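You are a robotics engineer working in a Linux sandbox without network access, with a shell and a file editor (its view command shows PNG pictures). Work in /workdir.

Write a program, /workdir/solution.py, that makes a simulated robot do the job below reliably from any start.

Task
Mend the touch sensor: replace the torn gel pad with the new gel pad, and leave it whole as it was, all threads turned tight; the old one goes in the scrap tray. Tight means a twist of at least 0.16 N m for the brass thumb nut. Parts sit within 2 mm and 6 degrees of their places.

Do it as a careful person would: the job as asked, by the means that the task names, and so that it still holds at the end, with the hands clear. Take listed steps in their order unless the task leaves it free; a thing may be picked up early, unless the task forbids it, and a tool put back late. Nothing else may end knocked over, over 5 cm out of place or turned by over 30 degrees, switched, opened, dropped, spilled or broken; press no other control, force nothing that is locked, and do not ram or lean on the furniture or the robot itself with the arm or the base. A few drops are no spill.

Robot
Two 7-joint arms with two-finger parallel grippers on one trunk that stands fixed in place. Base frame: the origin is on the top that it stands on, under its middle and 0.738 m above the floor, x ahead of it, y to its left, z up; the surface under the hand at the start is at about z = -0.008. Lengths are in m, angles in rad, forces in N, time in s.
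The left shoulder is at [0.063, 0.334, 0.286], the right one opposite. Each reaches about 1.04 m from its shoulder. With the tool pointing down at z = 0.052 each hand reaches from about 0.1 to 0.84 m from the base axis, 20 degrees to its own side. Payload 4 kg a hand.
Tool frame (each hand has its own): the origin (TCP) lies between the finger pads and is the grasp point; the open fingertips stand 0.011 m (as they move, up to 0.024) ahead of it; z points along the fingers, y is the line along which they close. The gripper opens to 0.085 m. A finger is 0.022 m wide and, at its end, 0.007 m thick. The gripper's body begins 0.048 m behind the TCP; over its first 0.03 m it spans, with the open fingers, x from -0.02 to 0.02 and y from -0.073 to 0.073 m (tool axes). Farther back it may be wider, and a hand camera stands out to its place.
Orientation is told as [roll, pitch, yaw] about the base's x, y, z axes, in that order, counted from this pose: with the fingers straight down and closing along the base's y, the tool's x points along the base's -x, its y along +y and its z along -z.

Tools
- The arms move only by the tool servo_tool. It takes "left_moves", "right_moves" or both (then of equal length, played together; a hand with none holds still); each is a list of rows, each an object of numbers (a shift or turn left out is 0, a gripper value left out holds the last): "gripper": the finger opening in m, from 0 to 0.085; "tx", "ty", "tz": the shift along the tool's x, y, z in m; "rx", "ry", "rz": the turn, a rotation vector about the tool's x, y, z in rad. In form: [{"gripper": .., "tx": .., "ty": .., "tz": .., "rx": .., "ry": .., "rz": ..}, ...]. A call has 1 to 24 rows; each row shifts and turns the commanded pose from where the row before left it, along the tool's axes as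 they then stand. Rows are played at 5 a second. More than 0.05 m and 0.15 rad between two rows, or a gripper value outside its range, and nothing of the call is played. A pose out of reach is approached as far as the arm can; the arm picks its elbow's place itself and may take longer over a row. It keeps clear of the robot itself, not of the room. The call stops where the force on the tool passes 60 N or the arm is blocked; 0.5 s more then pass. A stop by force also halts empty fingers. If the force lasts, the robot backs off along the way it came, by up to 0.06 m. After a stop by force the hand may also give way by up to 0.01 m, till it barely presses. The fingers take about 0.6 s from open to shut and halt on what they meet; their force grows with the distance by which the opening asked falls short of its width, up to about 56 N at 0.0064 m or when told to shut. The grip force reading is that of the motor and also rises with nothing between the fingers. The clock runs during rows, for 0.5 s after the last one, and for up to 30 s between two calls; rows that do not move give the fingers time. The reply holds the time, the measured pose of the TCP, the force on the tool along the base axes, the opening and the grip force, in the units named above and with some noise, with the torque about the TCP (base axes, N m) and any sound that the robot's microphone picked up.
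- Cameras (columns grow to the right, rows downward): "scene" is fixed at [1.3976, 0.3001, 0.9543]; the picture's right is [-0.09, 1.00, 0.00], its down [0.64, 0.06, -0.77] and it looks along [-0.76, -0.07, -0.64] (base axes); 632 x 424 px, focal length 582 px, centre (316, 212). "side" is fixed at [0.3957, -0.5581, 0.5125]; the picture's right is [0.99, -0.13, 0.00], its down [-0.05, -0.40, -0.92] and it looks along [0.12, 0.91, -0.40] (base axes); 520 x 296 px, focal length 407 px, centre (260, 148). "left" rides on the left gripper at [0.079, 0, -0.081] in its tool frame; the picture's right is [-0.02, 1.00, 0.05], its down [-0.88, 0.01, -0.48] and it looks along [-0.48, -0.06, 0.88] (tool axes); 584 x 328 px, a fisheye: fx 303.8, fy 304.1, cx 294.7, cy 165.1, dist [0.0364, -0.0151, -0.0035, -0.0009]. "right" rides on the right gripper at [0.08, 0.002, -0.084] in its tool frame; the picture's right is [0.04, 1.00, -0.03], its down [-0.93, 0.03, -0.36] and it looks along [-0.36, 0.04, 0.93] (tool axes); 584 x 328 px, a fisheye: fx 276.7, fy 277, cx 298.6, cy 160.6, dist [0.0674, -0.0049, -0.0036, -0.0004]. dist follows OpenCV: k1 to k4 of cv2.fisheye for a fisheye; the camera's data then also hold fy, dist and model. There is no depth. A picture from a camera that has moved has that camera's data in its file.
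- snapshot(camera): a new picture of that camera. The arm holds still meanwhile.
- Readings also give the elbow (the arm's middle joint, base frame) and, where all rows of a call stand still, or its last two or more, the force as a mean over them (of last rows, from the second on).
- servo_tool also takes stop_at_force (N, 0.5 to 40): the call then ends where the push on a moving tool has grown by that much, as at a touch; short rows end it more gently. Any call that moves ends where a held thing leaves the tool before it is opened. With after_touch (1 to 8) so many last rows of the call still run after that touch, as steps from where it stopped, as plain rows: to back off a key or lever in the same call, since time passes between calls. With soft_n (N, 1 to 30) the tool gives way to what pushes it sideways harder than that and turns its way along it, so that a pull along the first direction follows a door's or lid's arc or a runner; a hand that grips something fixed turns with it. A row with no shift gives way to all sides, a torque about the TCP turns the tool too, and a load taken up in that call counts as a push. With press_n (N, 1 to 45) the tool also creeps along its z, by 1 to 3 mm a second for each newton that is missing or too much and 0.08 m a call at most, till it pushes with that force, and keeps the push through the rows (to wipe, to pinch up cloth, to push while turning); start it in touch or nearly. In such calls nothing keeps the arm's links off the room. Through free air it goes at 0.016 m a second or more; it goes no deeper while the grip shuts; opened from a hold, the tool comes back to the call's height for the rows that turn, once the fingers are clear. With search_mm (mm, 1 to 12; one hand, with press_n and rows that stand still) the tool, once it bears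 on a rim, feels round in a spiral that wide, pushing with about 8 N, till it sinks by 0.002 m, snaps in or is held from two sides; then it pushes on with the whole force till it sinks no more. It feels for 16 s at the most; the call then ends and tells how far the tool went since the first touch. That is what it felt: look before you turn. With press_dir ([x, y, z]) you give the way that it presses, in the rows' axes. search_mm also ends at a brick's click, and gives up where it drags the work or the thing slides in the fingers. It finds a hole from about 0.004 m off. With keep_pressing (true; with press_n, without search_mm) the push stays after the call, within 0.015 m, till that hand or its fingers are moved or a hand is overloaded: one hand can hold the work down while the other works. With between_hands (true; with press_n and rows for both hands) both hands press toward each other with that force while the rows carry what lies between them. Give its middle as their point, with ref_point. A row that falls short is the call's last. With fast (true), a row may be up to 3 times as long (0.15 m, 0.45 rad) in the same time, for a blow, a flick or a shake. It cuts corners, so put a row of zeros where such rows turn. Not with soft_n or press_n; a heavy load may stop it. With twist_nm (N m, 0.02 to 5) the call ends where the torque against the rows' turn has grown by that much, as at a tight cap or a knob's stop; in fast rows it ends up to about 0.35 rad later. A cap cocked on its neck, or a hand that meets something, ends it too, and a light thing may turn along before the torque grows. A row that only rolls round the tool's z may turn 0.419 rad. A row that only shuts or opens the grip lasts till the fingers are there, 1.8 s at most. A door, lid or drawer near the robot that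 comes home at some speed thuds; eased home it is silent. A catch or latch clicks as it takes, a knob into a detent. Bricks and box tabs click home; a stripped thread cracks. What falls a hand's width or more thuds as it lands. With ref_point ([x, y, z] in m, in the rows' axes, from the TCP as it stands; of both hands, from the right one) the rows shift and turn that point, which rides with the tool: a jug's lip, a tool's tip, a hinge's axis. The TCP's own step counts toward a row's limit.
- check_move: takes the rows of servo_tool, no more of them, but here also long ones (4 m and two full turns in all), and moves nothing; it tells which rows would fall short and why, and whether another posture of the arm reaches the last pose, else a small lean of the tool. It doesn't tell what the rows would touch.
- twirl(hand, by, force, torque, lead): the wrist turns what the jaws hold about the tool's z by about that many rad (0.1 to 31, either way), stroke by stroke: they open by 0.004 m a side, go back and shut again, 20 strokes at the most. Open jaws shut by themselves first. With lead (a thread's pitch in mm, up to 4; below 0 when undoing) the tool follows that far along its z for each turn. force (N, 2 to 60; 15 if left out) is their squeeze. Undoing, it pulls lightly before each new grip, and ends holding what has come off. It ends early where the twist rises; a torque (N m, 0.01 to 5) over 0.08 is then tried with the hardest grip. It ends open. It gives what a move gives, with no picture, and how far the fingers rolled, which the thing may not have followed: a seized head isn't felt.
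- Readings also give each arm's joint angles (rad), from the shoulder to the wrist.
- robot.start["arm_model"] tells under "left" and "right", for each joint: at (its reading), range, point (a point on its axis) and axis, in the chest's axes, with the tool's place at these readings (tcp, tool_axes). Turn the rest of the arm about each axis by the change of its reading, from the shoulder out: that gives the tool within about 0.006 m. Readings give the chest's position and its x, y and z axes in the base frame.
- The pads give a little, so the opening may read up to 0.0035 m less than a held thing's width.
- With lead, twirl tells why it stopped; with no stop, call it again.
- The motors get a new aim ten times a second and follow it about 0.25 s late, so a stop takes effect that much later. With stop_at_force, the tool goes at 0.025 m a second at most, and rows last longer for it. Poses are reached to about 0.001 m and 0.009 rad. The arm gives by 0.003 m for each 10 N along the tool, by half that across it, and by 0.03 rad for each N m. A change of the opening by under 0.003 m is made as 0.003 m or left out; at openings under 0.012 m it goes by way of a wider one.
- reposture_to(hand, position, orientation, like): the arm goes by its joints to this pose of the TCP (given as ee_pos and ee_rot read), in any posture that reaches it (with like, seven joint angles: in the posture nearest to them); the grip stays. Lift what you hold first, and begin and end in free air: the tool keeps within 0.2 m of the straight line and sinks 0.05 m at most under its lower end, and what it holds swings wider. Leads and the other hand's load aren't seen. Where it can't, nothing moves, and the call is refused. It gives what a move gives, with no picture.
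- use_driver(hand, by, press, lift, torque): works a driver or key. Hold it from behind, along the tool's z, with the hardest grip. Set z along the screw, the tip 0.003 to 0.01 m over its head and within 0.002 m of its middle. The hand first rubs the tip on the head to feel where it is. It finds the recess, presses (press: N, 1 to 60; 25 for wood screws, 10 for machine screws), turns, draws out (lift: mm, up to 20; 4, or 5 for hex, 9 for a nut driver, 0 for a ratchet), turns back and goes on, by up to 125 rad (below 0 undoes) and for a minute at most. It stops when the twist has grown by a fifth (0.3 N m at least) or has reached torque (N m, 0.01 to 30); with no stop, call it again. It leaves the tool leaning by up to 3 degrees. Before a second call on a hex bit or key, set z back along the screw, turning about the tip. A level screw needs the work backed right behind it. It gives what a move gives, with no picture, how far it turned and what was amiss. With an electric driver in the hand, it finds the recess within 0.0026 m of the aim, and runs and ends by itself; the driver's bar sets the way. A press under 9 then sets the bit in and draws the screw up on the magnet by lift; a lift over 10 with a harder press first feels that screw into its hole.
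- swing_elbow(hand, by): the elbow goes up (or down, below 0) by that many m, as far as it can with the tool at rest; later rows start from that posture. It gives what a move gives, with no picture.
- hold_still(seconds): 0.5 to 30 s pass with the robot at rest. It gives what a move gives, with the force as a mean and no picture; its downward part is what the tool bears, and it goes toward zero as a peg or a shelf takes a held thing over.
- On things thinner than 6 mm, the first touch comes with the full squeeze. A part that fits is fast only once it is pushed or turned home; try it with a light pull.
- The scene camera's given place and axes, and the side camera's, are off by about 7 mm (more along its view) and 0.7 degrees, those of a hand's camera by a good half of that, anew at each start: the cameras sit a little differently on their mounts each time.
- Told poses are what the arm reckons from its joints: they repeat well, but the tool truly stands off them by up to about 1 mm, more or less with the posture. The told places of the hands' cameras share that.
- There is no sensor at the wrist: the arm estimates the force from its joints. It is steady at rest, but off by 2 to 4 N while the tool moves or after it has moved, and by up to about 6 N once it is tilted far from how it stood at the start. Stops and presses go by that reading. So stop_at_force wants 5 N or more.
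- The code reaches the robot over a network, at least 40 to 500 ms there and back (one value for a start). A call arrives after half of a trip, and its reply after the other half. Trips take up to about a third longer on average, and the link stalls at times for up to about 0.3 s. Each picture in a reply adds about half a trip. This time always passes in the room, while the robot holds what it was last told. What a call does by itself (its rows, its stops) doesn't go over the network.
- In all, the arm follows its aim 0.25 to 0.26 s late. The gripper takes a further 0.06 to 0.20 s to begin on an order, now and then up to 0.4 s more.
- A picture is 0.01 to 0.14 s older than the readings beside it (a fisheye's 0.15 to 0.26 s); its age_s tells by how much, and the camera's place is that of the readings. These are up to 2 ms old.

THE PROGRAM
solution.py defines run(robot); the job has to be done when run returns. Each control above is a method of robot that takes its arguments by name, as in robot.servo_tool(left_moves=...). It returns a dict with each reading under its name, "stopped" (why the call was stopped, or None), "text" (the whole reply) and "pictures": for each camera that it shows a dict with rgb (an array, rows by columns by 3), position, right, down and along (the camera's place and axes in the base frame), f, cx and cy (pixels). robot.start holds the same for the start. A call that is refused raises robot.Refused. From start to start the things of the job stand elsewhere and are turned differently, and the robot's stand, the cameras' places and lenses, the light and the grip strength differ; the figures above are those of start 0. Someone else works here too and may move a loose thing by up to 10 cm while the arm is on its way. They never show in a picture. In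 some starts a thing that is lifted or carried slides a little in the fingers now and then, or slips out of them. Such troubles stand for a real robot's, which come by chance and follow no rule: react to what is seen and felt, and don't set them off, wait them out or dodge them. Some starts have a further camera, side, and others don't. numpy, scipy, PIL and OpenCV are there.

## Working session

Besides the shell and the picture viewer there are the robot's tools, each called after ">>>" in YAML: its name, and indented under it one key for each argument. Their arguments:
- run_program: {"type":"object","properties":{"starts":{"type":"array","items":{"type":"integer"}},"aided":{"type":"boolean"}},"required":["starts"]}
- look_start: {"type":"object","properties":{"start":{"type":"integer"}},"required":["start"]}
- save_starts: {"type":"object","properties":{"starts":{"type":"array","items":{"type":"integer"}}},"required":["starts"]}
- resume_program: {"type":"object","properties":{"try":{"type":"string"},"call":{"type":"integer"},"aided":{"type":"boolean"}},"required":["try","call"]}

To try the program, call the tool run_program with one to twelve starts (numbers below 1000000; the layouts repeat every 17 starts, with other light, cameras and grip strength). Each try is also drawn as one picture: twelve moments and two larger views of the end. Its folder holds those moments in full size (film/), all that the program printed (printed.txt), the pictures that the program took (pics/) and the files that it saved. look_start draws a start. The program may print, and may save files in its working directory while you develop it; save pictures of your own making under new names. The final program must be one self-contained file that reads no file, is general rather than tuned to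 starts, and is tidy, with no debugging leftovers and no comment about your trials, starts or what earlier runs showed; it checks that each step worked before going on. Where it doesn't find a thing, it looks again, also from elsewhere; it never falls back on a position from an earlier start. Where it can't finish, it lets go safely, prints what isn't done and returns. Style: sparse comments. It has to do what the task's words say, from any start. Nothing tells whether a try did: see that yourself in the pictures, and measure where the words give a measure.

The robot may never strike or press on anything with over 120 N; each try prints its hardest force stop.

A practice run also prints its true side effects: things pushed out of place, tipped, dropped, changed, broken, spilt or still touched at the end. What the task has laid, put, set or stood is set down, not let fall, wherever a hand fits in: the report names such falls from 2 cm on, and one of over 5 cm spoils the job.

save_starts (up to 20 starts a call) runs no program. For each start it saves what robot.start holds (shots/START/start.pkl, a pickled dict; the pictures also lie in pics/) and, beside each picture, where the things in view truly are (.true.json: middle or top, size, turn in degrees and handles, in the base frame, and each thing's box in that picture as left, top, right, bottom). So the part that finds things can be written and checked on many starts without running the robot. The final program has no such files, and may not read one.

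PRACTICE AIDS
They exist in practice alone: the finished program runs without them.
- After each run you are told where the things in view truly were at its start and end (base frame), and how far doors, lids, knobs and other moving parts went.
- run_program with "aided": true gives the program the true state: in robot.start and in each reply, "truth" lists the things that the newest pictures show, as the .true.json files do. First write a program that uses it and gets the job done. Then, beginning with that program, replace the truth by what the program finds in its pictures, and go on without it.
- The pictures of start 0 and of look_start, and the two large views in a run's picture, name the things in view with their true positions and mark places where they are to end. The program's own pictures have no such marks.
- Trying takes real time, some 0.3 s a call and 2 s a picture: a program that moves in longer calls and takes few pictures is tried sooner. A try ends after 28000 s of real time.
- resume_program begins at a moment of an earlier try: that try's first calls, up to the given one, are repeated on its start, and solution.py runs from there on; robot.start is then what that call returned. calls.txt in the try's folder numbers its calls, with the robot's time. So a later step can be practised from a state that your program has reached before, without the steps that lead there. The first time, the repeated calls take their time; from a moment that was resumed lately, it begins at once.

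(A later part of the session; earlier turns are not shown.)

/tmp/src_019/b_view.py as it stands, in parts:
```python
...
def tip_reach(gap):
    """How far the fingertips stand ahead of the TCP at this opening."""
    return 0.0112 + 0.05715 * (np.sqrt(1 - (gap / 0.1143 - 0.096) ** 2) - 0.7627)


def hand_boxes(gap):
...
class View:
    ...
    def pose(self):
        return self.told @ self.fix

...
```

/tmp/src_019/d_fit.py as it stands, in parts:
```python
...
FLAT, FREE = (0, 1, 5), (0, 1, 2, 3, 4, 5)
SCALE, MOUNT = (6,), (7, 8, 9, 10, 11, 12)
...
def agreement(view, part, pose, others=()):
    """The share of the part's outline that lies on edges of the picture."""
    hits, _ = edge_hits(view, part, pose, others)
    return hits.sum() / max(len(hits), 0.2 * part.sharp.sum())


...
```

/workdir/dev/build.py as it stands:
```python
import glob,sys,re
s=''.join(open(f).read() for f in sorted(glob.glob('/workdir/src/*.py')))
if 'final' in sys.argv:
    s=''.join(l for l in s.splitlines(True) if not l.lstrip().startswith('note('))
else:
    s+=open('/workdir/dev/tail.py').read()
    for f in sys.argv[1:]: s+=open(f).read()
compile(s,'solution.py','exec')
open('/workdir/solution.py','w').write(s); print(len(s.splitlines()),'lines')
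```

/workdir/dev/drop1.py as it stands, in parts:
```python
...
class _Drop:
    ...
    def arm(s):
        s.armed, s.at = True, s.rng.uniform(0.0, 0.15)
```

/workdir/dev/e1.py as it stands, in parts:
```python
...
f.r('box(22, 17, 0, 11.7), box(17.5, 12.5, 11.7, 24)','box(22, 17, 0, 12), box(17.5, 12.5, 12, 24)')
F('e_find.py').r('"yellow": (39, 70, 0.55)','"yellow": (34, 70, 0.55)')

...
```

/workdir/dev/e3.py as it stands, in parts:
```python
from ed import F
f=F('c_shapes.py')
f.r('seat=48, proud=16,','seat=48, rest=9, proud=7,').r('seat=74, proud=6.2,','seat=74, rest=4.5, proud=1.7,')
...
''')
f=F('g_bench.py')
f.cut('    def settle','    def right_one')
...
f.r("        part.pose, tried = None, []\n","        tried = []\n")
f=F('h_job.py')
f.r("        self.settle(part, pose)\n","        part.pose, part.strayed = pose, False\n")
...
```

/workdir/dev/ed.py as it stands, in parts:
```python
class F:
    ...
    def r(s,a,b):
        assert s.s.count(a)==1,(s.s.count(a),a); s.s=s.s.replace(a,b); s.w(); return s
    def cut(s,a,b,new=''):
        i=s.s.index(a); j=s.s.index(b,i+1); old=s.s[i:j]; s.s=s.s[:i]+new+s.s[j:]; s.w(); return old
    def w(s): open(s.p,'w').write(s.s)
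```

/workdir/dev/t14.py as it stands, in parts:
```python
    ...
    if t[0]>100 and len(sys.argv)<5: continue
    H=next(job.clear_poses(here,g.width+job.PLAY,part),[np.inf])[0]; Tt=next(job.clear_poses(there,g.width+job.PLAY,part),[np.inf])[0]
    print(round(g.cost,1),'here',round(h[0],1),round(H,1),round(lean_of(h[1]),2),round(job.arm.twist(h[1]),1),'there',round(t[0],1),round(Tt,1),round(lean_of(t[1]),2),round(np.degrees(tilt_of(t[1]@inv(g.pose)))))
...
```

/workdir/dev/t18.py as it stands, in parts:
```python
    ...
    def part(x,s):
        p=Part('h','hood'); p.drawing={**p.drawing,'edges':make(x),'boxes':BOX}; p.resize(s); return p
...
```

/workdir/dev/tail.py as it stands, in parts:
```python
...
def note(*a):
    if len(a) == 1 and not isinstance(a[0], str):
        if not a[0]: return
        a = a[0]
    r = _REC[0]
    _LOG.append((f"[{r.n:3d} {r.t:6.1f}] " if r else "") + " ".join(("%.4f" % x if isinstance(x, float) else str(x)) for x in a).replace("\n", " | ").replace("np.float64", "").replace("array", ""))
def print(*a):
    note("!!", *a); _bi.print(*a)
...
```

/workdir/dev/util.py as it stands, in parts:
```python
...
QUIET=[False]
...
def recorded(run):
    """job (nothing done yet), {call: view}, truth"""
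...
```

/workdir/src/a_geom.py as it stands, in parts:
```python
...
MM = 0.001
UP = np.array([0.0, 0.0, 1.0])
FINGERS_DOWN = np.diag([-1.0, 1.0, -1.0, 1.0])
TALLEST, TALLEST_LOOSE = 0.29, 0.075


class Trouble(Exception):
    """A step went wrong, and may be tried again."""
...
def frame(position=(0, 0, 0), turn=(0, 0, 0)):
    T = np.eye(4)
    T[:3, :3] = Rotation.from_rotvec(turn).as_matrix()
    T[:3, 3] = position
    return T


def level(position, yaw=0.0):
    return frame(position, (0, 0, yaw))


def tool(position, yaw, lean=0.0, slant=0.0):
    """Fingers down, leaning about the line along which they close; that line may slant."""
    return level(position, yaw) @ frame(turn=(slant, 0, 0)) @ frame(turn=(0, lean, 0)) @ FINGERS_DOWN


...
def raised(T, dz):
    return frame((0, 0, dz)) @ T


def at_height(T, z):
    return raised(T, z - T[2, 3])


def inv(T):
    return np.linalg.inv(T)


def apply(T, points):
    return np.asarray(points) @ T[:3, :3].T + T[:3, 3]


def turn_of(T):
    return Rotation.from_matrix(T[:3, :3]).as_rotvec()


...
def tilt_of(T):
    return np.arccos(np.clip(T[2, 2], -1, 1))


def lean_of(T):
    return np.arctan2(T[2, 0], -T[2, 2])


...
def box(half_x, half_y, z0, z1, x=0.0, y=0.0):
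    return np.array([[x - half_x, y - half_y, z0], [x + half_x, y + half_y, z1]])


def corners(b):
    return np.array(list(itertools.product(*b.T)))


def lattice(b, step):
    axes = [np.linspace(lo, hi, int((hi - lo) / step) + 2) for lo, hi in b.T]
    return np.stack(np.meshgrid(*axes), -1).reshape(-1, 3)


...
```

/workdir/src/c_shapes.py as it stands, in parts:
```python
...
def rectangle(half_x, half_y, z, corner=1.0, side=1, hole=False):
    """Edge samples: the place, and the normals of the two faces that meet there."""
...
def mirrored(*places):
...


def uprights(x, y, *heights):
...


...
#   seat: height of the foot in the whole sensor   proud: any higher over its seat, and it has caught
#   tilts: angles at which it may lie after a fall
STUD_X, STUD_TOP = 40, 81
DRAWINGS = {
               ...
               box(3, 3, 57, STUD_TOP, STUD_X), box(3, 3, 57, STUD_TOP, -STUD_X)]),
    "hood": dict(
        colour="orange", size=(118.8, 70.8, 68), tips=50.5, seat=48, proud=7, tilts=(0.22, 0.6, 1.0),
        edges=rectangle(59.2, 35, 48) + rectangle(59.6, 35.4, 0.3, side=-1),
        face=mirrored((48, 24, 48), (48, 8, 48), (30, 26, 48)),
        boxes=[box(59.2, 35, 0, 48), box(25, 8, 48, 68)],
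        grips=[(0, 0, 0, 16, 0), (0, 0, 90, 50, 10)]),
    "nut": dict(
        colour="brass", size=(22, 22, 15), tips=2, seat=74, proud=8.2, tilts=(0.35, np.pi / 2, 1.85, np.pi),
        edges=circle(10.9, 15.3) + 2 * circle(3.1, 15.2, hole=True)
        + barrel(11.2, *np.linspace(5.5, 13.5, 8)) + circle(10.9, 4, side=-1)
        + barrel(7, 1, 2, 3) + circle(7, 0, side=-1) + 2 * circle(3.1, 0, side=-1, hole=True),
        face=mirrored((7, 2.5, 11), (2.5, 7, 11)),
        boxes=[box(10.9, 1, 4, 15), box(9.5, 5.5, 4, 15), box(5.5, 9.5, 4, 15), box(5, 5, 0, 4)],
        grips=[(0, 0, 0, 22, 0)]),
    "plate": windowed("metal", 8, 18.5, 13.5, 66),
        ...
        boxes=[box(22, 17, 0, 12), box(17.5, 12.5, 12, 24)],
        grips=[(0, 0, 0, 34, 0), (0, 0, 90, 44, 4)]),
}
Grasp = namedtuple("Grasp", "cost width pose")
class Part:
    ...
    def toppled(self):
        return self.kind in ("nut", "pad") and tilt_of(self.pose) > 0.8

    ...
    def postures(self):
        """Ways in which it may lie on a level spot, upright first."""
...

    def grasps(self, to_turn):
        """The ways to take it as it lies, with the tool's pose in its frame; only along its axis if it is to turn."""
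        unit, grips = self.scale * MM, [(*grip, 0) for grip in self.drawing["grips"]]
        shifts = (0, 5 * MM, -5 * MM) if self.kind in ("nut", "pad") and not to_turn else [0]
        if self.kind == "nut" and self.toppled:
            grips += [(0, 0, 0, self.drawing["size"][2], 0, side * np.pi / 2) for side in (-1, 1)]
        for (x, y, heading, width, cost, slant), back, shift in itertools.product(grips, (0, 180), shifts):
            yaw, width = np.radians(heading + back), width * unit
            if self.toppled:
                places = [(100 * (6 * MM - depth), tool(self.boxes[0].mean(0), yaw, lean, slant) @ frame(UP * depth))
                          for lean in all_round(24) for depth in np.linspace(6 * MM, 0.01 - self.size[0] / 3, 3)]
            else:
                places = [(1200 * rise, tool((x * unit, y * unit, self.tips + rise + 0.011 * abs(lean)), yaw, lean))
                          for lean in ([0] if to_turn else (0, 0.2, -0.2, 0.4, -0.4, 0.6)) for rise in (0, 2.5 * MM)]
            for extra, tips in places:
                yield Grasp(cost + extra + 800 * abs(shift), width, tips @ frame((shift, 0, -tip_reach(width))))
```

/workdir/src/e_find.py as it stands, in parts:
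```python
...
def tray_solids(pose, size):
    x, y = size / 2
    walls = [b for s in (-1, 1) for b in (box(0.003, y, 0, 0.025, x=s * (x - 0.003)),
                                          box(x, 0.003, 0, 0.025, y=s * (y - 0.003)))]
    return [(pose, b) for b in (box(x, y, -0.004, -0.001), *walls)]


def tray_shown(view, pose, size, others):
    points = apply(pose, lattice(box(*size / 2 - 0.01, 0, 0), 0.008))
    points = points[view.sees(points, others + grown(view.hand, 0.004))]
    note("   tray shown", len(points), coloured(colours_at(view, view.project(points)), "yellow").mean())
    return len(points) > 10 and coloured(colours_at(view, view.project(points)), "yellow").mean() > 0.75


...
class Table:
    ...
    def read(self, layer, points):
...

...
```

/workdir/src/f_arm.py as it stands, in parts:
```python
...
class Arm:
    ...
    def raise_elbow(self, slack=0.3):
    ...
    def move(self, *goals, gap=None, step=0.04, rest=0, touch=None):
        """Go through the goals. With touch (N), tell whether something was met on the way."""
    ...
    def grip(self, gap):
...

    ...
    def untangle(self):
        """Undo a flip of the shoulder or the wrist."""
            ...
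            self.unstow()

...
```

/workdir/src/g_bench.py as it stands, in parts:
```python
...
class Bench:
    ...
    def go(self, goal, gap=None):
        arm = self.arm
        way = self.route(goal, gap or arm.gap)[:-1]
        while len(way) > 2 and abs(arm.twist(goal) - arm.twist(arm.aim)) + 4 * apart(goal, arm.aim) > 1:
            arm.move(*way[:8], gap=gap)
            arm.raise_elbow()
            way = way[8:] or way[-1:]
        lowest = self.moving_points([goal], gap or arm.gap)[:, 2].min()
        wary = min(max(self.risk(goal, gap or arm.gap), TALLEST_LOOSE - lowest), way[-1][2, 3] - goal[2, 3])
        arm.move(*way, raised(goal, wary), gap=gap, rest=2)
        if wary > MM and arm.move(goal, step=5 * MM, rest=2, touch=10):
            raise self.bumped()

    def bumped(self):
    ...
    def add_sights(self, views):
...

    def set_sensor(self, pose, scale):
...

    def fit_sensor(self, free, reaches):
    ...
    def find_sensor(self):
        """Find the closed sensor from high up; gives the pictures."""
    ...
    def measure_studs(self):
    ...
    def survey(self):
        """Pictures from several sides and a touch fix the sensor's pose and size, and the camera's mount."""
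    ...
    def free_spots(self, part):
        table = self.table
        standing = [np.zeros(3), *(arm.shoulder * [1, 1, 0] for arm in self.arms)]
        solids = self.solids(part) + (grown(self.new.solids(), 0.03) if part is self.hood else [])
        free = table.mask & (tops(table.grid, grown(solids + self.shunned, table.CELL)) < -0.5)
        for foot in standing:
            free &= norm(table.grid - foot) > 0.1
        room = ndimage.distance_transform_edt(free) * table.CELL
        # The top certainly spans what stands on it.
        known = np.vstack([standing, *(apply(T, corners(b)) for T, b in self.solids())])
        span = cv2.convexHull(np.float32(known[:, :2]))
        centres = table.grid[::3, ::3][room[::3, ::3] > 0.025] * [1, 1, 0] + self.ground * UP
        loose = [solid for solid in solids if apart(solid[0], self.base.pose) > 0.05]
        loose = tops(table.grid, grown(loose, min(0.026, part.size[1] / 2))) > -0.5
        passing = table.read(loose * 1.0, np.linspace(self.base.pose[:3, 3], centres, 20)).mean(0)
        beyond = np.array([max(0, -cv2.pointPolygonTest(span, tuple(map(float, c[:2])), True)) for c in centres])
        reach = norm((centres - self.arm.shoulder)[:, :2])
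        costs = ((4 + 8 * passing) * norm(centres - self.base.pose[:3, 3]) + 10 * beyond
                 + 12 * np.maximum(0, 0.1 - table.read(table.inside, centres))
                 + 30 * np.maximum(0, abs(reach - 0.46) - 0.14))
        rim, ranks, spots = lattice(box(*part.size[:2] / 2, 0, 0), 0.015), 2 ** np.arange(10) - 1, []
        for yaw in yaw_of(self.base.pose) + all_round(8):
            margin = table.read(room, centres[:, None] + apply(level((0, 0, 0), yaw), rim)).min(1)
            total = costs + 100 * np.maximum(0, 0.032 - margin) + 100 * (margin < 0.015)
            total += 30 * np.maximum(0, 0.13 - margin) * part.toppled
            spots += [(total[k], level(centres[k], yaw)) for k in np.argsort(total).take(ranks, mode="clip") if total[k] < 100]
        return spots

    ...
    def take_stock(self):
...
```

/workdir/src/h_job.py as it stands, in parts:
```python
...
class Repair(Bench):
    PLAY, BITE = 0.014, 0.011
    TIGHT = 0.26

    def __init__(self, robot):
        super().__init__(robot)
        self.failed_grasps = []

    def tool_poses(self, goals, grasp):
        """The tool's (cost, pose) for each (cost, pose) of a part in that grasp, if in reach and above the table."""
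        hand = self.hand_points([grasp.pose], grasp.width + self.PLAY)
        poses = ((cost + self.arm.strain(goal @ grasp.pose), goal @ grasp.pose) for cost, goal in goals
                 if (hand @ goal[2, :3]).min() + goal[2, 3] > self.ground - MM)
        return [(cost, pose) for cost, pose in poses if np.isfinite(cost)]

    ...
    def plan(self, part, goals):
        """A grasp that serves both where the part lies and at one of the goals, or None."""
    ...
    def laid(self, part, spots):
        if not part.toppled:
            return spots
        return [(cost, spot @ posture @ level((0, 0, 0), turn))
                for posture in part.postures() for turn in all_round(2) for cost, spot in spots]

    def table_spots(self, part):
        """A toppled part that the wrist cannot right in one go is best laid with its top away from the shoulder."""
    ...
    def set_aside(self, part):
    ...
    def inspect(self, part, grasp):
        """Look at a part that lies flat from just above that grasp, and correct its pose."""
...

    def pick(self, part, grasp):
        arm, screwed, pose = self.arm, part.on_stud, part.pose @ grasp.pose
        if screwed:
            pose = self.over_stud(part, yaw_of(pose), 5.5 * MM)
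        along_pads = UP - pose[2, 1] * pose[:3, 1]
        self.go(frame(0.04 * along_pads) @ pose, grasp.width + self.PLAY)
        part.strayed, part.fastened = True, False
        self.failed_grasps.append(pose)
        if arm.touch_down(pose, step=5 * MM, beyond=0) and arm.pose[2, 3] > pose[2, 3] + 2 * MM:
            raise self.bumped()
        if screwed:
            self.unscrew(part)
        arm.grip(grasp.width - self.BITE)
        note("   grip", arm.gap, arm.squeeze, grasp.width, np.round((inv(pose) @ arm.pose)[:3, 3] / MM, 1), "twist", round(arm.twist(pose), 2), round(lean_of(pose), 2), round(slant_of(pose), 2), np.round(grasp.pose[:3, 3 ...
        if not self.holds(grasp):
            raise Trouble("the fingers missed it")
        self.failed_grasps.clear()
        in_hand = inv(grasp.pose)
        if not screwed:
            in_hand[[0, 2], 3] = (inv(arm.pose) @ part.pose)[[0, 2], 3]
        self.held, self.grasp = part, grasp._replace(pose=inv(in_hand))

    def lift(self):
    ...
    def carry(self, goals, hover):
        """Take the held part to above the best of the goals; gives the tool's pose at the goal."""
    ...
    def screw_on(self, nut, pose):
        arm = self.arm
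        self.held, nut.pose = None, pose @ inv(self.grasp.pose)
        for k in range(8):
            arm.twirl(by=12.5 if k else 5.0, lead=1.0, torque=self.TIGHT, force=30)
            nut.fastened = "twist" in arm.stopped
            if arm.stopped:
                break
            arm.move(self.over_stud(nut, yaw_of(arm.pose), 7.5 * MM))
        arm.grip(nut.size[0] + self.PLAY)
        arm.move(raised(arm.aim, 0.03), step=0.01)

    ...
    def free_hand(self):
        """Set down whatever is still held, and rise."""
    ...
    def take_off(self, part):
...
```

View /tmp/a.png

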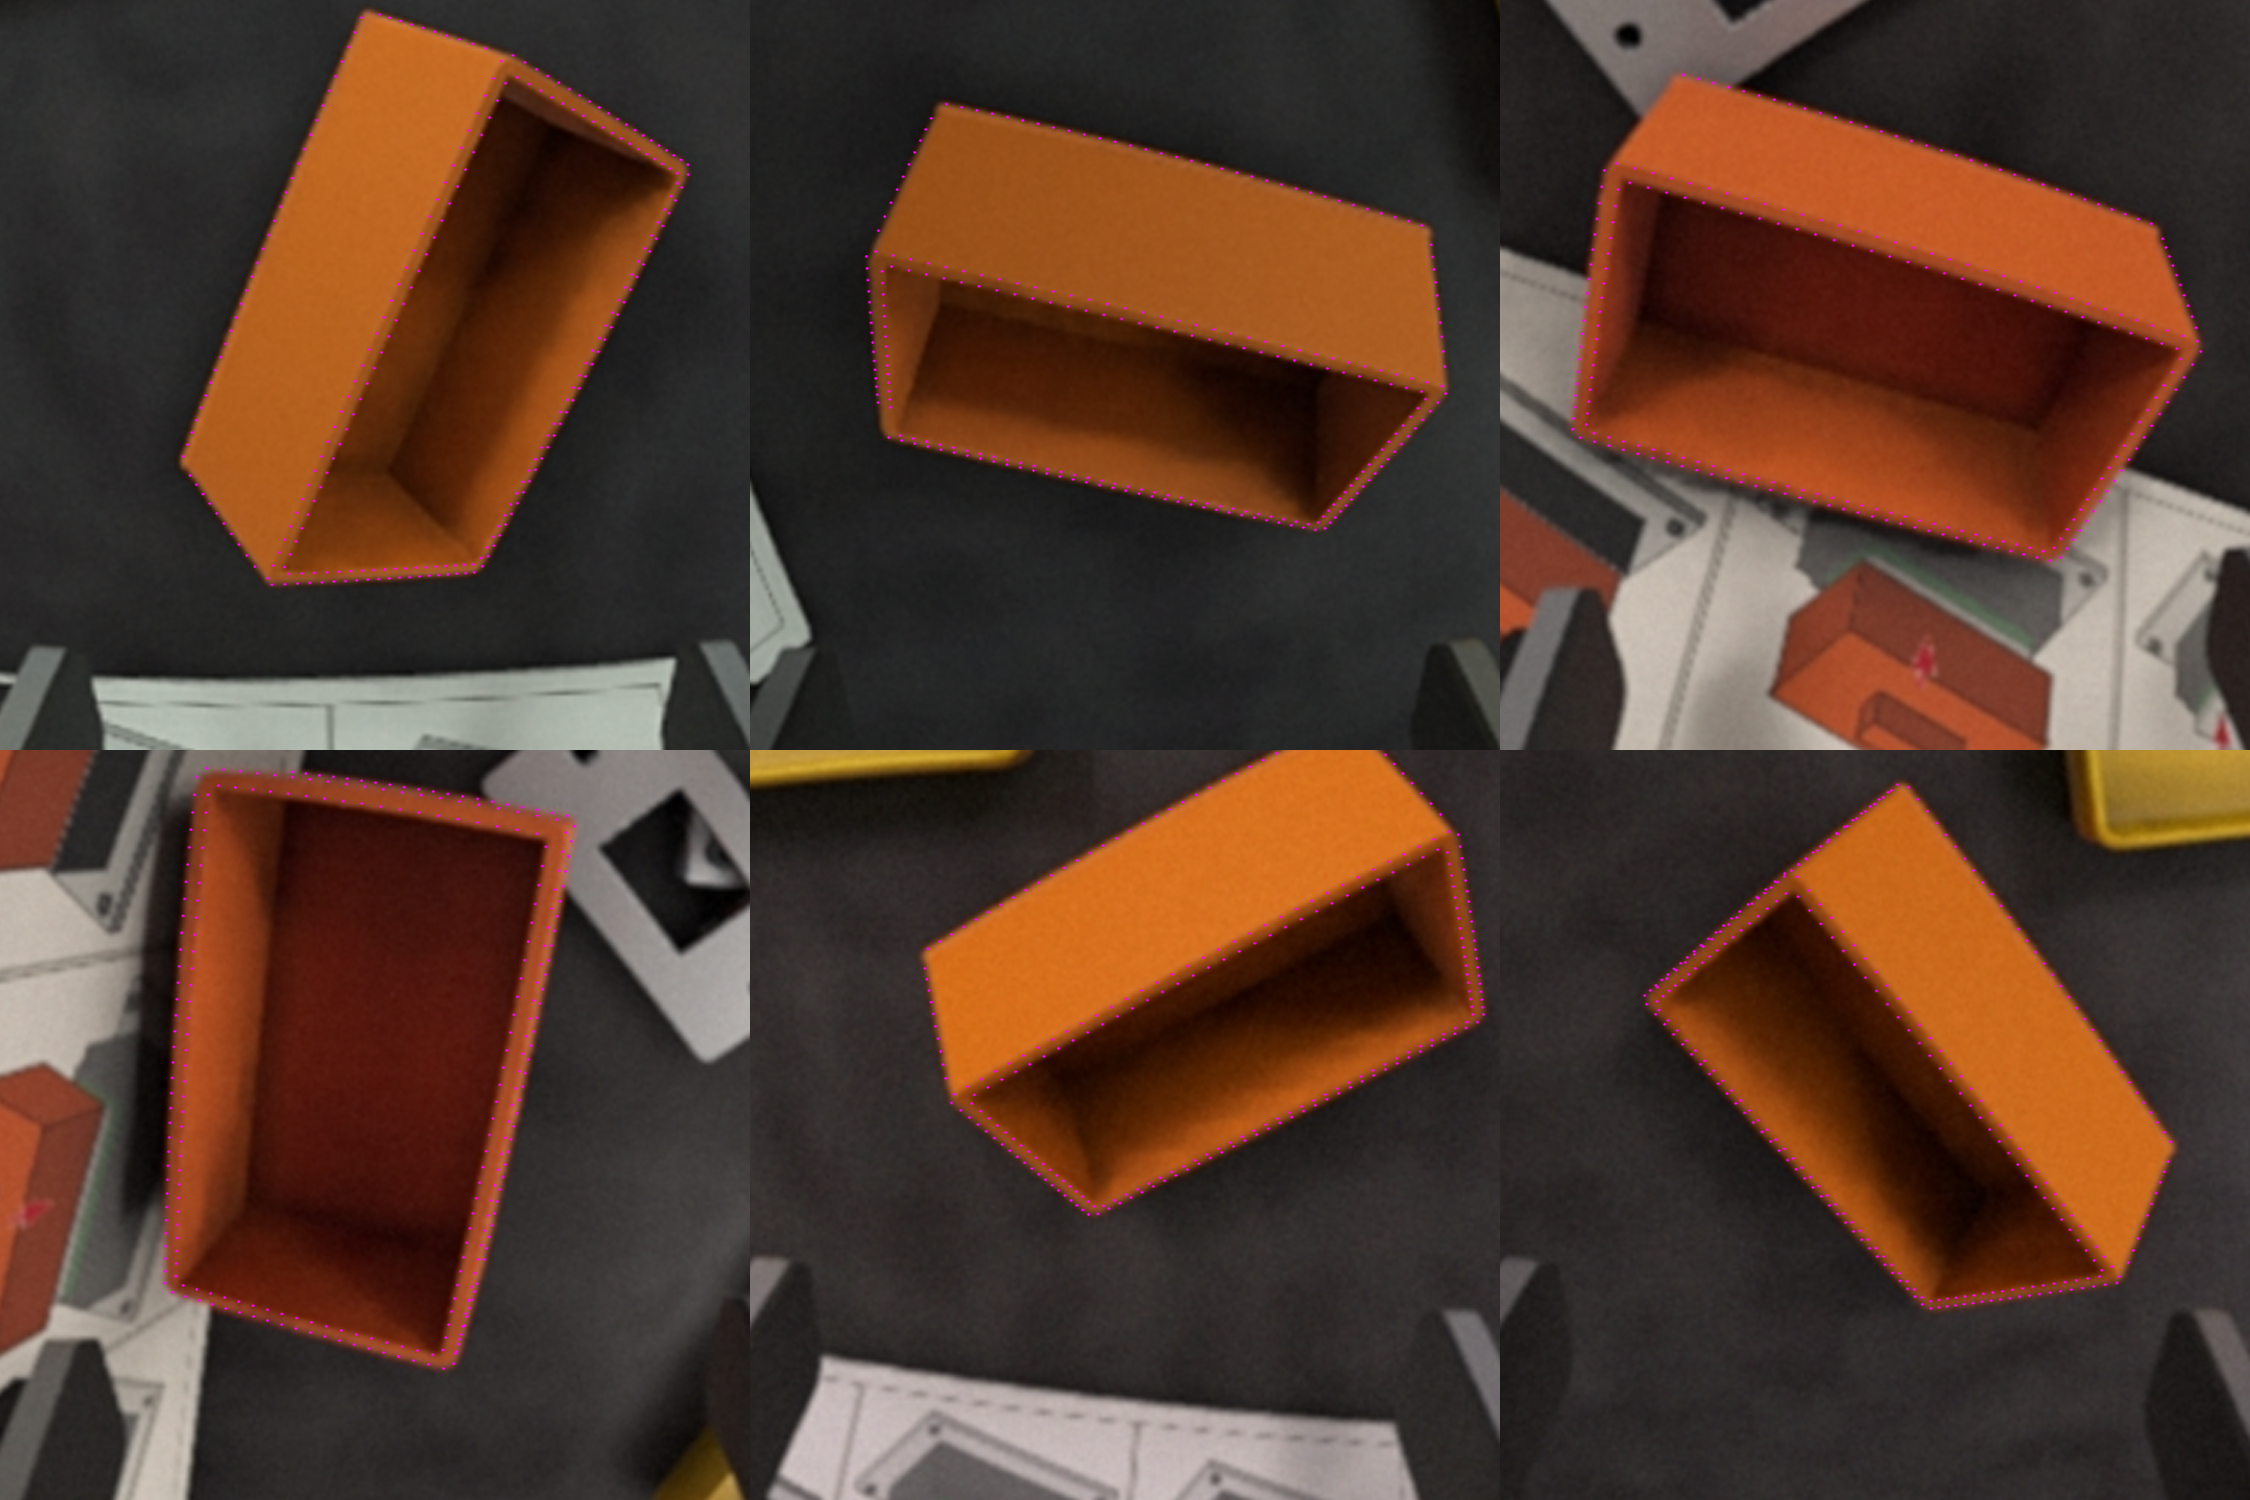

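```bash
cd /workdir/dev && rm -rf /tmp/src_020 && cp -r ../src /tmp/src_020 && python3 - <<'E'
from ed import F
f=F('c_shapes.py')
f.cut('    "hood": dict(','    "nut": dict(','''    "hood": dict(
        colour="orange", size=(118.8, 70.8, 68), tips=50.5, seat=48, proud=7,
        tilts=(0.22, 0.6, 1.0, np.pi / 2, 2.05, 2.53, 2.95),
        edges=rectangle(59.2, 35, 48) + rectangle(59.6, 35.4, 0.3, side=-1) + uprights(59.1, 35, *range(6, 44, 4))
        + rectangle(56.2, 32.4, 0, side=-1, hole=True) + rectangle(24.5, 7.6, 67.4),
        face=mirrored((48, 24, 48), (48, 8, 48), (30, 26, 48), (48, 35, 30), (20, 35, 30)),
        boxes=[box(59, 35, 45, 48), box(24.5, 7.6, 48, 67.4), *walls(59, 35, 0, 45, 2.6)],
        grips=[(0, 0, 0, 16, 0), (0, 0, 90, 50, 10)],
        pivots=[((0, 0, 64), 0, 16, 0), ((0, 0, 64), 90, 50, 0)]
        + [(place, 90, 3, 6) for place in mirrored((57.7, 10, 9))]
        + [(place, 0, 3, 6) for place in mirrored((15, 33.8, 9))]),
''')
f.r('''        grips=[(0, 0, 0, 22, 0)]),''','''        grips=[(0, 0, 0, 22, 0)], pivots=[((0, 0, 9.5), 0, 22, 0)]),''')
f.r('''        grips=[(0, 0, 0, 34, 0), (0, 0, 90, 44, 4)]),''','''        grips=[(0, 0, 0, 34, 0), (0, 0, 90, 44, 4)], pivots=[((0, 0, 6), 0, 34, 0), ((0, 0, 6), 90, 44, 4)]),''')
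f.r('''#   tilts: angles at which it may lie after a fall
''','''#   tilts: how it may lie after a fall             pivots: grips for righting it, with their place in full
''')
f.r('''return self.kind in ("nut", "pad") and tilt_of(self.pose) > 0.8''','''return "pivots" in self.drawing and tilt_of(self.pose) > 0.8''')
i=f.s.index('    def grasps(self')
f.s=f.s[:i]+'''    def upright_grips(self, to_turn):
        unit, leans = self.scale * MM, [0] if to_turn else (0, 0.2, -0.2, 0.4, -0.4, 0.6)
        for x, y, heading, width, cost in self.drawing["grips"]:
            for back, lean, rise in itertools.product((0, 180), leans, (0, 2.5 * MM)):
                place = x * unit, y * unit, self.tips + rise + 0.011 * abs(lean)
                yield cost + 1200 * rise, width * unit, tool(place, np.radians(heading + back), lean)

    def righting_grips(self):
        unit, pivots = self.scale * MM, [(*pivot, 0) for pivot in self.drawing["pivots"]]
        if self.kind == "nut":
            pivots += [(pivots[0][0], 0, self.drawing["size"][2], 0, side * np.pi / 2) for side in (-1, 1)]
        depths = [6 * MM] if self.kind == "hood" else np.linspace(6 * MM, 0.01 - self.size[0] / 3, 3)
        skin = np.vstack([lattice(b, 4 * MM) for b in self.boxes])
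        for place, heading, width, cost, slant in pivots:
            gap = width * unit + PLAY
            for back, lean, depth in itertools.product((0, 180), all_round(24), depths):
                tips = tool(np.array(place) * unit, np.radians(heading + back), lean, slant) @ frame(UP * depth)
                points = apply(inv(tips), skin) + UP * tip_reach(gap)
                if not any(((points > low - MM) & (points < high + MM)).all(1).any() for low, high in hand_boxes(gap)):
                    yield cost + 100 * (6 * MM - depth), width * unit, tips

    def grasps(self, to_turn):
        """The ways to take it as it lies, with the tool's pose in its frame; only along its axis if it is to turn."""
        shifts = (0, 5 * MM, -5 * MM) if self.kind in ("nut", "pad") and not to_turn else [0]
        grips = self.righting_grips() if self.toppled else self.upright_grips(to_turn)
        for (cost, width, tips), shift in itertools.product(grips, shifts):
            yield Grasp(cost + 800 * abs(shift), width, tips @ frame((shift, 0, -tip_reach(width))))


'''
f.w()
F('a_geom.py').r('''def corners(b):''','''def walls(half_x, half_y, z0, z1, thickness):
    half = thickness / 2
    return [b for s in (-1, 1) for b in (box(half, half_y, z0, z1, x=s * (half_x - half)),
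                                         box(half_x, half, z0, z1, y=s * (half_y - half)))]


def corners(b):''').r('''TALLEST, TALLEST_LOOSE = 0.29, 0.075
''','''TALLEST, TALLEST_LOOSE = 0.29, 0.075
PLAY, BITE = 0.014, 0.011  # how much wider than a part the fingers open, and how much narrower they are told to shut
TIGHT = 0.26
''')
F('e_find.py').cut('''    x, y = size / 2
    walls''','''

def tray_shown''','''    return [(pose, b) for b in (box(*size / 2, -0.004, -0.001), *walls(*size / 2, 0, 0.025, 0.006))]
''')
f=F('h_job.py').r('''    PLAY, BITE = 0.014, 0.011
    TIGHT = 0.26

''','')
f.s=f.s.replace('self.PLAY','PLAY').replace('self.BITE','BITE').replace('self.TIGHT','TIGHT'); f.w()
f.r('''        return [(cost, spot @ posture @ level((0, 0, 0), turn))
                for posture in part.postures() for turn in all_round(2) for cost, spot in spots]
''','''        steady = [posture for posture in part.postures() if not 0.7 < tilt_of(posture) < 1.5]
        return [(cost, spot @ posture @ level((0, 0, 0), turn))
                for posture in steady for turn in all_round(2) for cost, spot in spots]
''')
f.r('''        along_pads = UP - pose[2, 1] * pose[:3, 1]
        self.go(frame(0.04 * along_pads) @ pose, grasp.width + PLAY)
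''','''        self.go(self.withdrawn(part, pose), grasp.width + PLAY)
''')
f.r('''    def pick(self, part, grasp):''','''    def withdrawn(self, part, pose):
        """The tool drawn off the part: straight back from the hollow hood, else upward along the finger pads."""
        return frame(-0.05 * pose[:3, 2] if part is self.hood else 0.04 * (UP - pose[2, 1] * pose[:3, 1])) @ pose

    def pick(self, part, grasp):''')
f.r('''        arm.grip(self.grasp.width + PLAY)
        arm.move(raised(arm.aim, 0.03), step=0.01)
''','''        arm.grip(self.grasp.width + PLAY)
        arm.move(self.withdrawn(part, arm.aim), step=0.01)
''')
F('g_bench.py').r('''12 * np.maximum(0, 0.1 - table.read(table.inside, centres))''','''12 * np.maximum(0, 0.1 + part.size[2] - table.read(table.inside, centres))''').r('''        arm.move(*way, raised(goal, wary), gap=gap, rest=2)
''','''        arm.move(*way, raised(goal, wary), gap=gap, rest=2)
        if lean_of(goal) > 0.7:
            arm.raise_elbow(0.5)
''')
E
sed -i 's/job\.PLAY/PLAY/g' t14.py
sed -i 's/S=job.sightings(v,part,c\[.guess.\]);/S=cheapest(job.sightings(v,part,c["guess"]));/' t8.py
python3 t8.py hood True /tmp/b.png; python3 t10.py hood "c['tilt']>3"
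```

```text
107 dust hood 0 ranks [0] confirm True [-0.5 -0.4 -0.9] 0 [0.91, 0.83] 6+4s
108 dust hood 53 ranks [0] confirm True [-0.3 -0.2  0.6] 53 [0.94, 0.98] 5+11s
110 dust hood 144 ranks [0] confirm True [-0.5 -0.4 -0. ] 144 [0.86, 0.82] 6+4s
111 dust hood 165 ranks [2] confirm False [ 76.3 -53.2  52.1] 0 [0.03, 0.14] 6+6s
115 dust hood 7 ranks [0] confirm True [ 0.9 -0.2  0.6] 6 [0.96, 0.97] 6+4s
118 dust hood 39 ranks [0] confirm True [-0.5 -0.6 -0.3] 40 [0.97, 0.91] 5+12s
108 dust hood 53 not confirmed
110 dust hood 144 err 0.7 sc 0.82 z 32 d 0.27 | tilt 144 w3 lean -0.15 sl 0.01 -> 0.79 0.00 tw 1.5 (1s) => 90 | tilt 90 w3 lean -0.79 sl -0.00 -> -0.79 -0.00 tw -0.7 (1s) => 90 | tilt 90 w48 lean -0.52 sl 0.00 -> 1.05 0.00 tw 1.5 (1s) => 0
111 dust hood 165 not confirmed
115 dust hood 7 err 1.1 sc 0.96 z 41 d 0.17 | tilt 6 w17 lean 0.00 sl 0.11 -> 0.00 0.00 tw -0.3 (1s) => 0
118 dust hood 39 not confirmed
```

```bash
cd /workdir/dev && python3 - <<'E'
from ed import F
F('c_shapes.py').r('colour="orange", size=(118.8','colour="reddish", size=(118.8')
F('e_find.py').r('''{"orange": (10, 37, 0.55), "yellow": (34, 70, 0.55),''','''{"orange": (10, 37, 0.55), "reddish": (0, 37, 0.55), "yellow": (34, 70, 0.55),''')
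F('g_bench.py').r('''free=FREE, reaches=(4, 3, 2, 2)) for T in rough)''','''free=FREE, reaches=reaches) for T in rough)''').r('''        views, rough, heights = [], [pose], [self.ground]
''','''        views, rough, heights = [], [pose], [self.ground]
        reaches = (12, 8, 5, 3, 2) if part is self.hood else (4, 3, 2, 2)
''')
E
python3 t8.py hood True /tmp/b.png v | cut -c1-250; python3 t10.py hood "c['tilt']>8"; python3 t10.py 'nut|pad' "c['tilt']>8"
```

```text
   likeliest 1 dust hood [((1.0), ([0.2416, 0.1086, 0.0281]), 0), ((1.0), ([0.2416, 0.1086, 0.0281]), 0), ((1.0), ([0.2416, 0.1086, 0.0281]), 0)]
   likeliest 1 dust hood [((0.95), ([0.2416, 0.1084, 0.0292]), 0), ((0.95), ([0.2416, 0.1084, 0.0292]), 0), ((0.95), ([0.2416, 0.1084, 0.0292]), 0)]
   likeliest 2 dust hood [((0.87), ([0.2416, 0.1085, 0.0293]), 0), ((0.87), ([0.2416, 0.1085, 0.0293]), 0), ((0.87), ([0.2416, 0.1085, 0.0293]), 0)]
   confirm dust hood [ 0.2415  0.1086 -0.0062] [-55.4319   0.    ]
107 dust hood 0 ranks [0] confirm True [-0.5 -0.4 -0.9] 0 [0.91, 0.83] 6+5s
   likeliest 1 dust hood [((0.93), ([0.5397, 0.2896, 0.0672]), 53), ((0.64), ([0.541 , 0.2386, 0.0763]), 5), ((0.59), ([0.5495, 0.314 , 0.0365]), 55)]
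   likeliest 1 dust hood [((0.9), ([0.5396, 0.2897, 0.0669]), 53), ((0.9), ([0.5396, 0.2896, 0.0669]), 53), ((0.57), ([0.5104, 0.2815, 0.0471]), 57)]
   likeliest 2 dust hood [((0.75), ([0.5397, 0.2898, 0.0666]), 53)]
   confirm dust hood [0.5518 0.2677 0.0477] [55.8491 53.1231]
108 dust hood 53 ranks [0] confirm True [-0.3 -0.2  0.6] 53 [0.94, 0.98] 5+11s
   likeliest 1 dust hood [((0.92), ([0.3322, 0.2926, 0.0335]), 143), ((0.91), ([0.3318, 0.2934, 0.0335]), 143), ((0.66), ([0.3259, 0.3167, 0.0659]), 57)]
   likeliest 1 dust hood [((0.84), ([0.3285, 0.2916, 0.027 ]), 144), ((0.84), ([0.3285, 0.2916, 0.027 ]), 144), ((0.84), ([0.3285, 0.2916, 0.027 ]), 144)]
   likeliest 2 dust hood [((0.79), ([0.3285, 0.2916, 0.0269]), 144), ((0.79), ([0.3285, 0.2916, 0.0269]), 144), ((0.79), ([0.3285, 0.2916, 0.0269]), 144)]
   confirm dust hood [0.31   0.2857 0.0533] [108.4988 143.697 ]
110 dust hood 144 ranks [0] confirm True [-0.5 -0.4 -0.1] 144 [0.86, 0.83] 6+4s
   likeliest 1 dust hood [((0.81), ([0.5028, 0.3817, 0.0537]), 90), ((0.74), ([0.4801, 0.3736, 0.0432]), 19), ((0.7), ([0.5075, 0.3629, 0.0522]), 90)]
   likeliest 1 dust hood [((0.84), ([0.4832, 0.3687, 0.024 ]), 164), ((0.71), ([0.4853, 0.3694, 0.028 ]), 165), ((0.7), ([0.4799, 0.3736, 0.0424]), 18)]
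   likeliest 2 dust hood [((0.8), ([0.4831, 0.3684, 0.0242]), 164), ((0.8), ([0.4831, 0.3684, 0.0242]), 164), ((0.79), ([0.4831, 0.3684, 0.0241]), 164)]
   confirm dust hood [0.4781 0.3757 0.055 ] [-146.1255  164.0857]
111 dust hood 165 ranks [1] confirm True [0.1 0.4 0.2] 164 [0.87, 0.85] 5+4s
   likeliest 1 dust hood [((0.9), ([0.4414, 0.3556, 0.0398]), 6), ((0.9), ([0.4414, 0.3556, 0.0398]), 6), ((0.87), ([0.4401, 0.3561, 0.0375]), 9)]
   likeliest 1 dust hood [((0.95), ([0.4407, 0.3557, 0.0374]), 6), ((0.95), ([0.4408, 0.3556, 0.0373]), 6), ((0.94), ([0.4407, 0.3557, 0.0372]), 6)]
   likeliest 2 dust hood [((0.93), ([0.4409, 0.3558, 0.0376]), 6), ((0.93), ([0.4409, 0.3558, 0.0376]), 6), ((0.93), ([0.4409, 0.3558, 0.0376]), 6)]
   confirm dust hood [0.4439 0.3532 0.0012] [47.0147  6.1693]
115 dust hood 7 ranks [0] confirm True [ 0.9 -0.2  0.6] 6 [0.96, 0.97] 6+4s
   likeliest 1 dust hood [((0.65), ([0.5469, 0.2684, 0.0615]), 38)]
   likeliest 1 dust hood [((0.93), ([0.5456, 0.2655, 0.0608]), 40), ((0.29), ([0.5536, 0.2682, 0.0612]), 85)]
   likeliest 2 dust hood [((0.87), ([0.5455, 0.2654, 0.0607]), 40), ((0.87), ([0.5455, 0.2654, 0.0607]), 40)]
   confirm dust hood [0.5664 0.2657 0.0356] [48.6593 39.6411]
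118 dust hood 39 ranks [0] confirm True [-0.5 -0.6 -0.3] 40 [0.97, 0.91] 5+12s
108 dust hood 53 not confirmed
110 dust hood 144 err 0.7 sc 0.83 z 32 d 0.27 | tilt 144 w3 lean -0.15 sl 0.01 -> 0.79 0.00 tw 1.5 (1s) => 90 | tilt 90 w3 lean -0.79 sl -0.00 -> -0.79 -0.00 tw -0.7 (1s) => 90 | tilt 90 w48 lean -0.52 sl 0.00 -> 1.05 0.00 tw 1.5 (1s) => 0
111 dust hood 165 err 0.5 sc 0.85 z 34 d 0.18 | tilt 164 w3 lean 0.51 sl 0.00 -> -0.79 -0.00 tw -0.8 (3s) => 90 | tilt 90 w47 lean -0.52 sl 0.00 -> 1.05 0.00 tw 2.4 (1s) => 0
118 dust hood 39 err 0.8 sc 0.91 z 65 d 0.06 | tilt 40 w48 lean 0.20 sl -0.37 -> -0.40 0.00 tw 0.0 (1s) => 0
107 first thumb nut 90 err 0.8 sc 0.78 z 11 d 0.07 | tilt 90 w15 lean 0.00 sl 0.00 -> -0.00 -0.00 tw -0.8 (5s) => 90 | tilt 90 w22 lean -0.52 sl 0.00 -> 1.05 0.00 tw -2.0 (5s) => 0
107 second thumb nut 90 err 2.4 sc 0.57 z 12 d 0.24 | tilt 90 w22 lean -0.52 sl 0.00 -> 0.70 0.00 tw 1.9 (5s) => 20
108 torn gel pad 111 err 0.7 sc 0.89 z 15 d 0.23 | tilt 110 w41 lean 0.36 sl -0.01 -> -0.00 -0.00 tw 2.3 (2s) => 90 | tilt 90 w41 lean -0.26 sl 0.00 -> 0.86 0.00 tw 1.9 (3s) => 26
110 first thumb nut 180 err 1.0 sc 0.85 z 8 d 0.16 | tilt 180 w21 lean 0.79 sl -0.00 -> -0.51 0.00 tw 1.2 (2s) => 106 | tilt 106 w21 lean -0.54 sl 0.00 -> 0.96 0.00 tw 2.0 (3s) => 20
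110 second thumb nut 180 err 1.5 sc 0.81 z 8 d 0.13 | tilt 180 w21 lean -0.00 sl -0.00 -> -0.00 0.00 tw 0.3 (2s) => 180 | tilt 180 w21 lean -0.26 sl 0.00 -> 1.03 0.00 tw 2.0 (2s) => 106 | tilt 106 w21 lean -0.54 sl 0.00 -> 0.96 0.00 tw 2.0 (4s) => 20
111 first thumb nut 90 err 2.7 sc 0.78 z 11 d 0.20 | tilt 105 NO GRASP
112 first thumb nut 90 err 0.6 sc 0.65 z 12 d 0.19 | tilt 90 w24 lean 0.52 sl -0.00 -> -0.70 -0.00 tw -0.3 (5s) => 20
115 second thumb nut 180 err 0.5 sc 0.84 z 8 d 0.10 | tilt 180 w24 lean -0.00 sl -0.00 -> -0.00 -0.00 tw -0.0 (2s) => 180 | tilt 180 w24 lean -0.52 sl -0.00 -> 1.05 0.00 tw 2.4 (2s) => 90 | tilt 90 w24 lean -0.52 sl 0.00 -> 1.05 0.00 tw 2.4 (4s) => 0
117 torn gel pad 180 err 1.1 sc 0.94 z 14 d 0.14 | tilt 180 w46 lean 0.52 sl -0.00 -> -0.68 -0.00 tw -0.4 (10s) => 111 | tilt 111 w46 lean -0.15 sl -0.00 -> -0.52 -0.00 tw 1.1 (3s) => 90 | tilt 90 w46 lean 0.00 sl 0.00 -> 0.00 0.00 tw -0.1 (3s) => 90 | tilt 90 w46 lean 0.00 sl 0.00 -> 1.12 0.00 tw 2.0 (2s) => 26
117 new gel pad 132 err 1.7 sc 0.92 z 20 d 0.11 | tilt 132 w46 lean -0.20 sl 0.00 -> 0.52 0.00 tw 0.9 (5s) => 90 | tilt 90 w46 lean -0.00 sl 0.00 -> 1.12 0.00 tw 2.0 (4s) => 26
118 torn gel pad 90 err 1.9 sc 0.87 z 23 d 0.16 | tilt 90 w33 lean -0.26 sl 0.00 -> 0.86 0.00 tw 1.4 (2s) => 26
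118 new gel pad 180 err 1.4 sc 0.81 z 13 d 0.08 | tilt 180 w42 lean -0.52 sl 0.00 -> 1.05 0.00 tw 2.3 (8s) => 90 | tilt 90 w42 lean -0.52 sl 0.00 -> 1.05 0.00 tw 2.3 (4s) => 0
```

```bash
cd /workdir/dev && cat > t19.py <<'E'
from util import *
import re,util
num=lambda l:np.array([float(x) for x in re.findall(r'-?\d+\.\d*(?:e-?\d+)?',l.split('sensor')[1])])
for d in sorted(glob.glob('/workdir/runs/019_*')):
    run=os.path.basename(d); L=open(d+'/log.txt').read().split('\n'); old=[num(x) for x in L if '] sensor' in x]
    job,views,T=recorded(run); ns=sorted(views); QUIET[0]=True
    V=[views[n] for n in ns]; tz=float([x for x in L if '] table' in x][0].split()[-2])
    job.use=lambda a:None; job.looks=lambda *a:V[:3]; job.find_sensor(); s1=np.mean([agreement(v,p,p.seat,o) for v,p,_,o in job.sights])
    job.add_sights(V[3:7]); job.fit_sensor(FLAT+(2,)+SCALE+MOUNT,(8,5,3,2,2)); z=job.ground
    job.set_sensor(at_height(job.base.pose,tz),job.base.scale); s2=job.fit_sensor(FLAT+SCALE+MOUNT,(5,3,2,2))
    o=old[3]
    print(run,'score %.2f %.2f (old %.2f)'%(s1,s2,o[11:].mean()),'z err new %.1f old %.1f'%((z-tz)/MM,(old[2][2]-tz)/MM),'dpos',np.round((job.base.pose[:3,3]-o[:3])/MM,2),'dscale %.4f'%(job.base.scale-o[4]),'dfix',np.round((job.arm.fix[:3,3]-o[5:8])/MM,2),np.round((turn_of(job.arm.fix)-o[8:11])/MM,1))
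E
python3 t19.py
```

```text
019_start130 score 0.97 0.94 (old 0.95) z err new 0.3 old 0.3 dpos [-0.01 -0.02  0.  ] dscale -0.0002 dfix [-0.04  0.01  0.08] [-0.   0.2  0.1]
019_start138 score 0.98 0.97 (old 0.98) z err new -0.0 old 0.0 dpos [0.07 0.05 0.  ] dscale -0.0003 dfix [ 0.03 -0.05  0.04] [-0.2  0.  -0.2]
019_start139 score 0.99 0.97 (old 0.98) z err new -0.4 old -0.4 dpos [ 0.03 -0.09  0.  ] dscale -0.0001 dfix [0.09 0.09 0.05] [ 0.3 -0.2  0.2]
019_start144 score 0.98 0.97 (old 0.97) z err new 0.1 old 0.1 dpos [ 0.03 -0.    0.  ] dscale -0.0002 dfix [-0.03 -0.01  0.07] [0.2 0.1 0.2]
019_start145 score 0.98 0.98 (old 0.99) z err new 0.7 old 0.8 dpos [ 0.02 -0.05  0.  ] dscale -0.0001 dfix [ 0.01  0.09 -0.07] [0.3 0.1 0.2]
019_start146 score 0.95 0.96 (old 0.97) z err new 1.4 old 1.5 dpos [-0.   -0.05  0.  ] dscale -0.0001 dfix [-0.07  0.11  0.01] [0.2 0.2 0.2]
019_start147 score 0.96 0.96 (old 0.96) z err new -0.3 old -0.3 dpos [-0.07  0.02  0.  ] dscale -0.0003 dfix [-0.17  0.02  0.03] [0.  0.3 0.2]
019_start148 score 0.99 0.98 (old 0.98) z err new 0.2 old 0.2 dpos [ 0.07 -0.06  0.  ] dscale -0.0003 dfix [0.11 0.18 0.05] [ 0.6 -0.2 -0.1]
019_start149 score 0.98 0.96 (old 0.96) z err new 0.2 old 0.1 dpos [ 0.04 -0.11  0.  ] dscale -0.0001 dfix [-0.02  0.33  0.01] [0.9 0.1 0.1]
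019_start150 score 0.99 0.98 (old 0.98) z err new -0.3 old -0.2 dpos [ 0.02 -0.02  0.  ] dscale -0.0001 dfix [0.03 0.03 0.06] [0.2 0.1 0.1]
019_start151 score 0.95 0.95 (old 0.95) z err new -0.1 old -0.2 dpos [0.08 0.04 0.  ] dscale 0.0000 dfix [-0.09  0.16  0.03] [0.6 0.2 0.4]
019_start152 score 0.99 0.98 (old 0.99) z err new 0.3 old 0.3 dpos [ 0.07 -0.07  0.  ] dscale -0.0000 dfix [-0.05  0.02  0.04] [0.3 0.  0.1]
```

```bash
cd /workdir && cat > dev/drop4.py <<'E'


def _truth(robot, name):
    for _, _, d in robot.calls[::-1]:
        t = [(t["centre"], t["tilt"]) for t in d.get("truth") or [] if t["name"] == name and "centre" in t]
        if t: return t
def _run(robot):
    job = Repair(robot); rng = np.random.default_rng(int(np.asarray(robot.start["pictures"]["scene"]["rgb"]).sum()))
    job.survey(); job.take_off(job.hood); job.measure_studs()
    def drop(part):
        job.lift()
        side = max((-1, 1), key=lambda s: job.table.read(job.table.inside, apply(job.base.pose, [(0, s * 0.1, 0)]))[0])
        y = rng.uniform(0.04, 0.058) if part is job.hood else rng.uniform(0.033, 0.046)
        z = rng.uniform(0.095, 0.11)
        job.carry([(0, job.base.pose @ level((rng.uniform(-0.02, 0.02), side * y, z), a + rng.uniform(-0.3, 0.3))) for a in (0, np.pi)], 0.0)
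        job.arm.grip(job.grasp.width + 0.02)
        raise Trouble("dropped (test)")
    dead = set()
    for part in [job.hood, job.new] * 4:
        if part in dead or _time.time() - _T0 > 1500: continue
        note("=== drop", part.name)
        try:
            try:
                job.take_stock(); job.arm.untangle()
                grasp = job.plan(part, job.table_spots(part)); job.inspect(part, grasp); job.pick(part, grasp); drop(part)
            except Trouble as e:
                print(e); job.free_hand()
            job.take_stock()
            print("LANDED", part.name, apply(part.pose, part.middle), round(np.degrees(tilt_of(part.pose))), _truth(robot, part.name))
            if not job.set_aside(part): job.take_off(part)
            print("RECOVERED", part.name, _truth(robot, part.name))
        except Lost as e:
            print("LOST", e, _truth(robot, part.name)); dead.add(part); part.strayed = False; job.free_hand()
E
python3 dev/build.py /workdir/dev/drop4.py
```

```text
1765 lines
```

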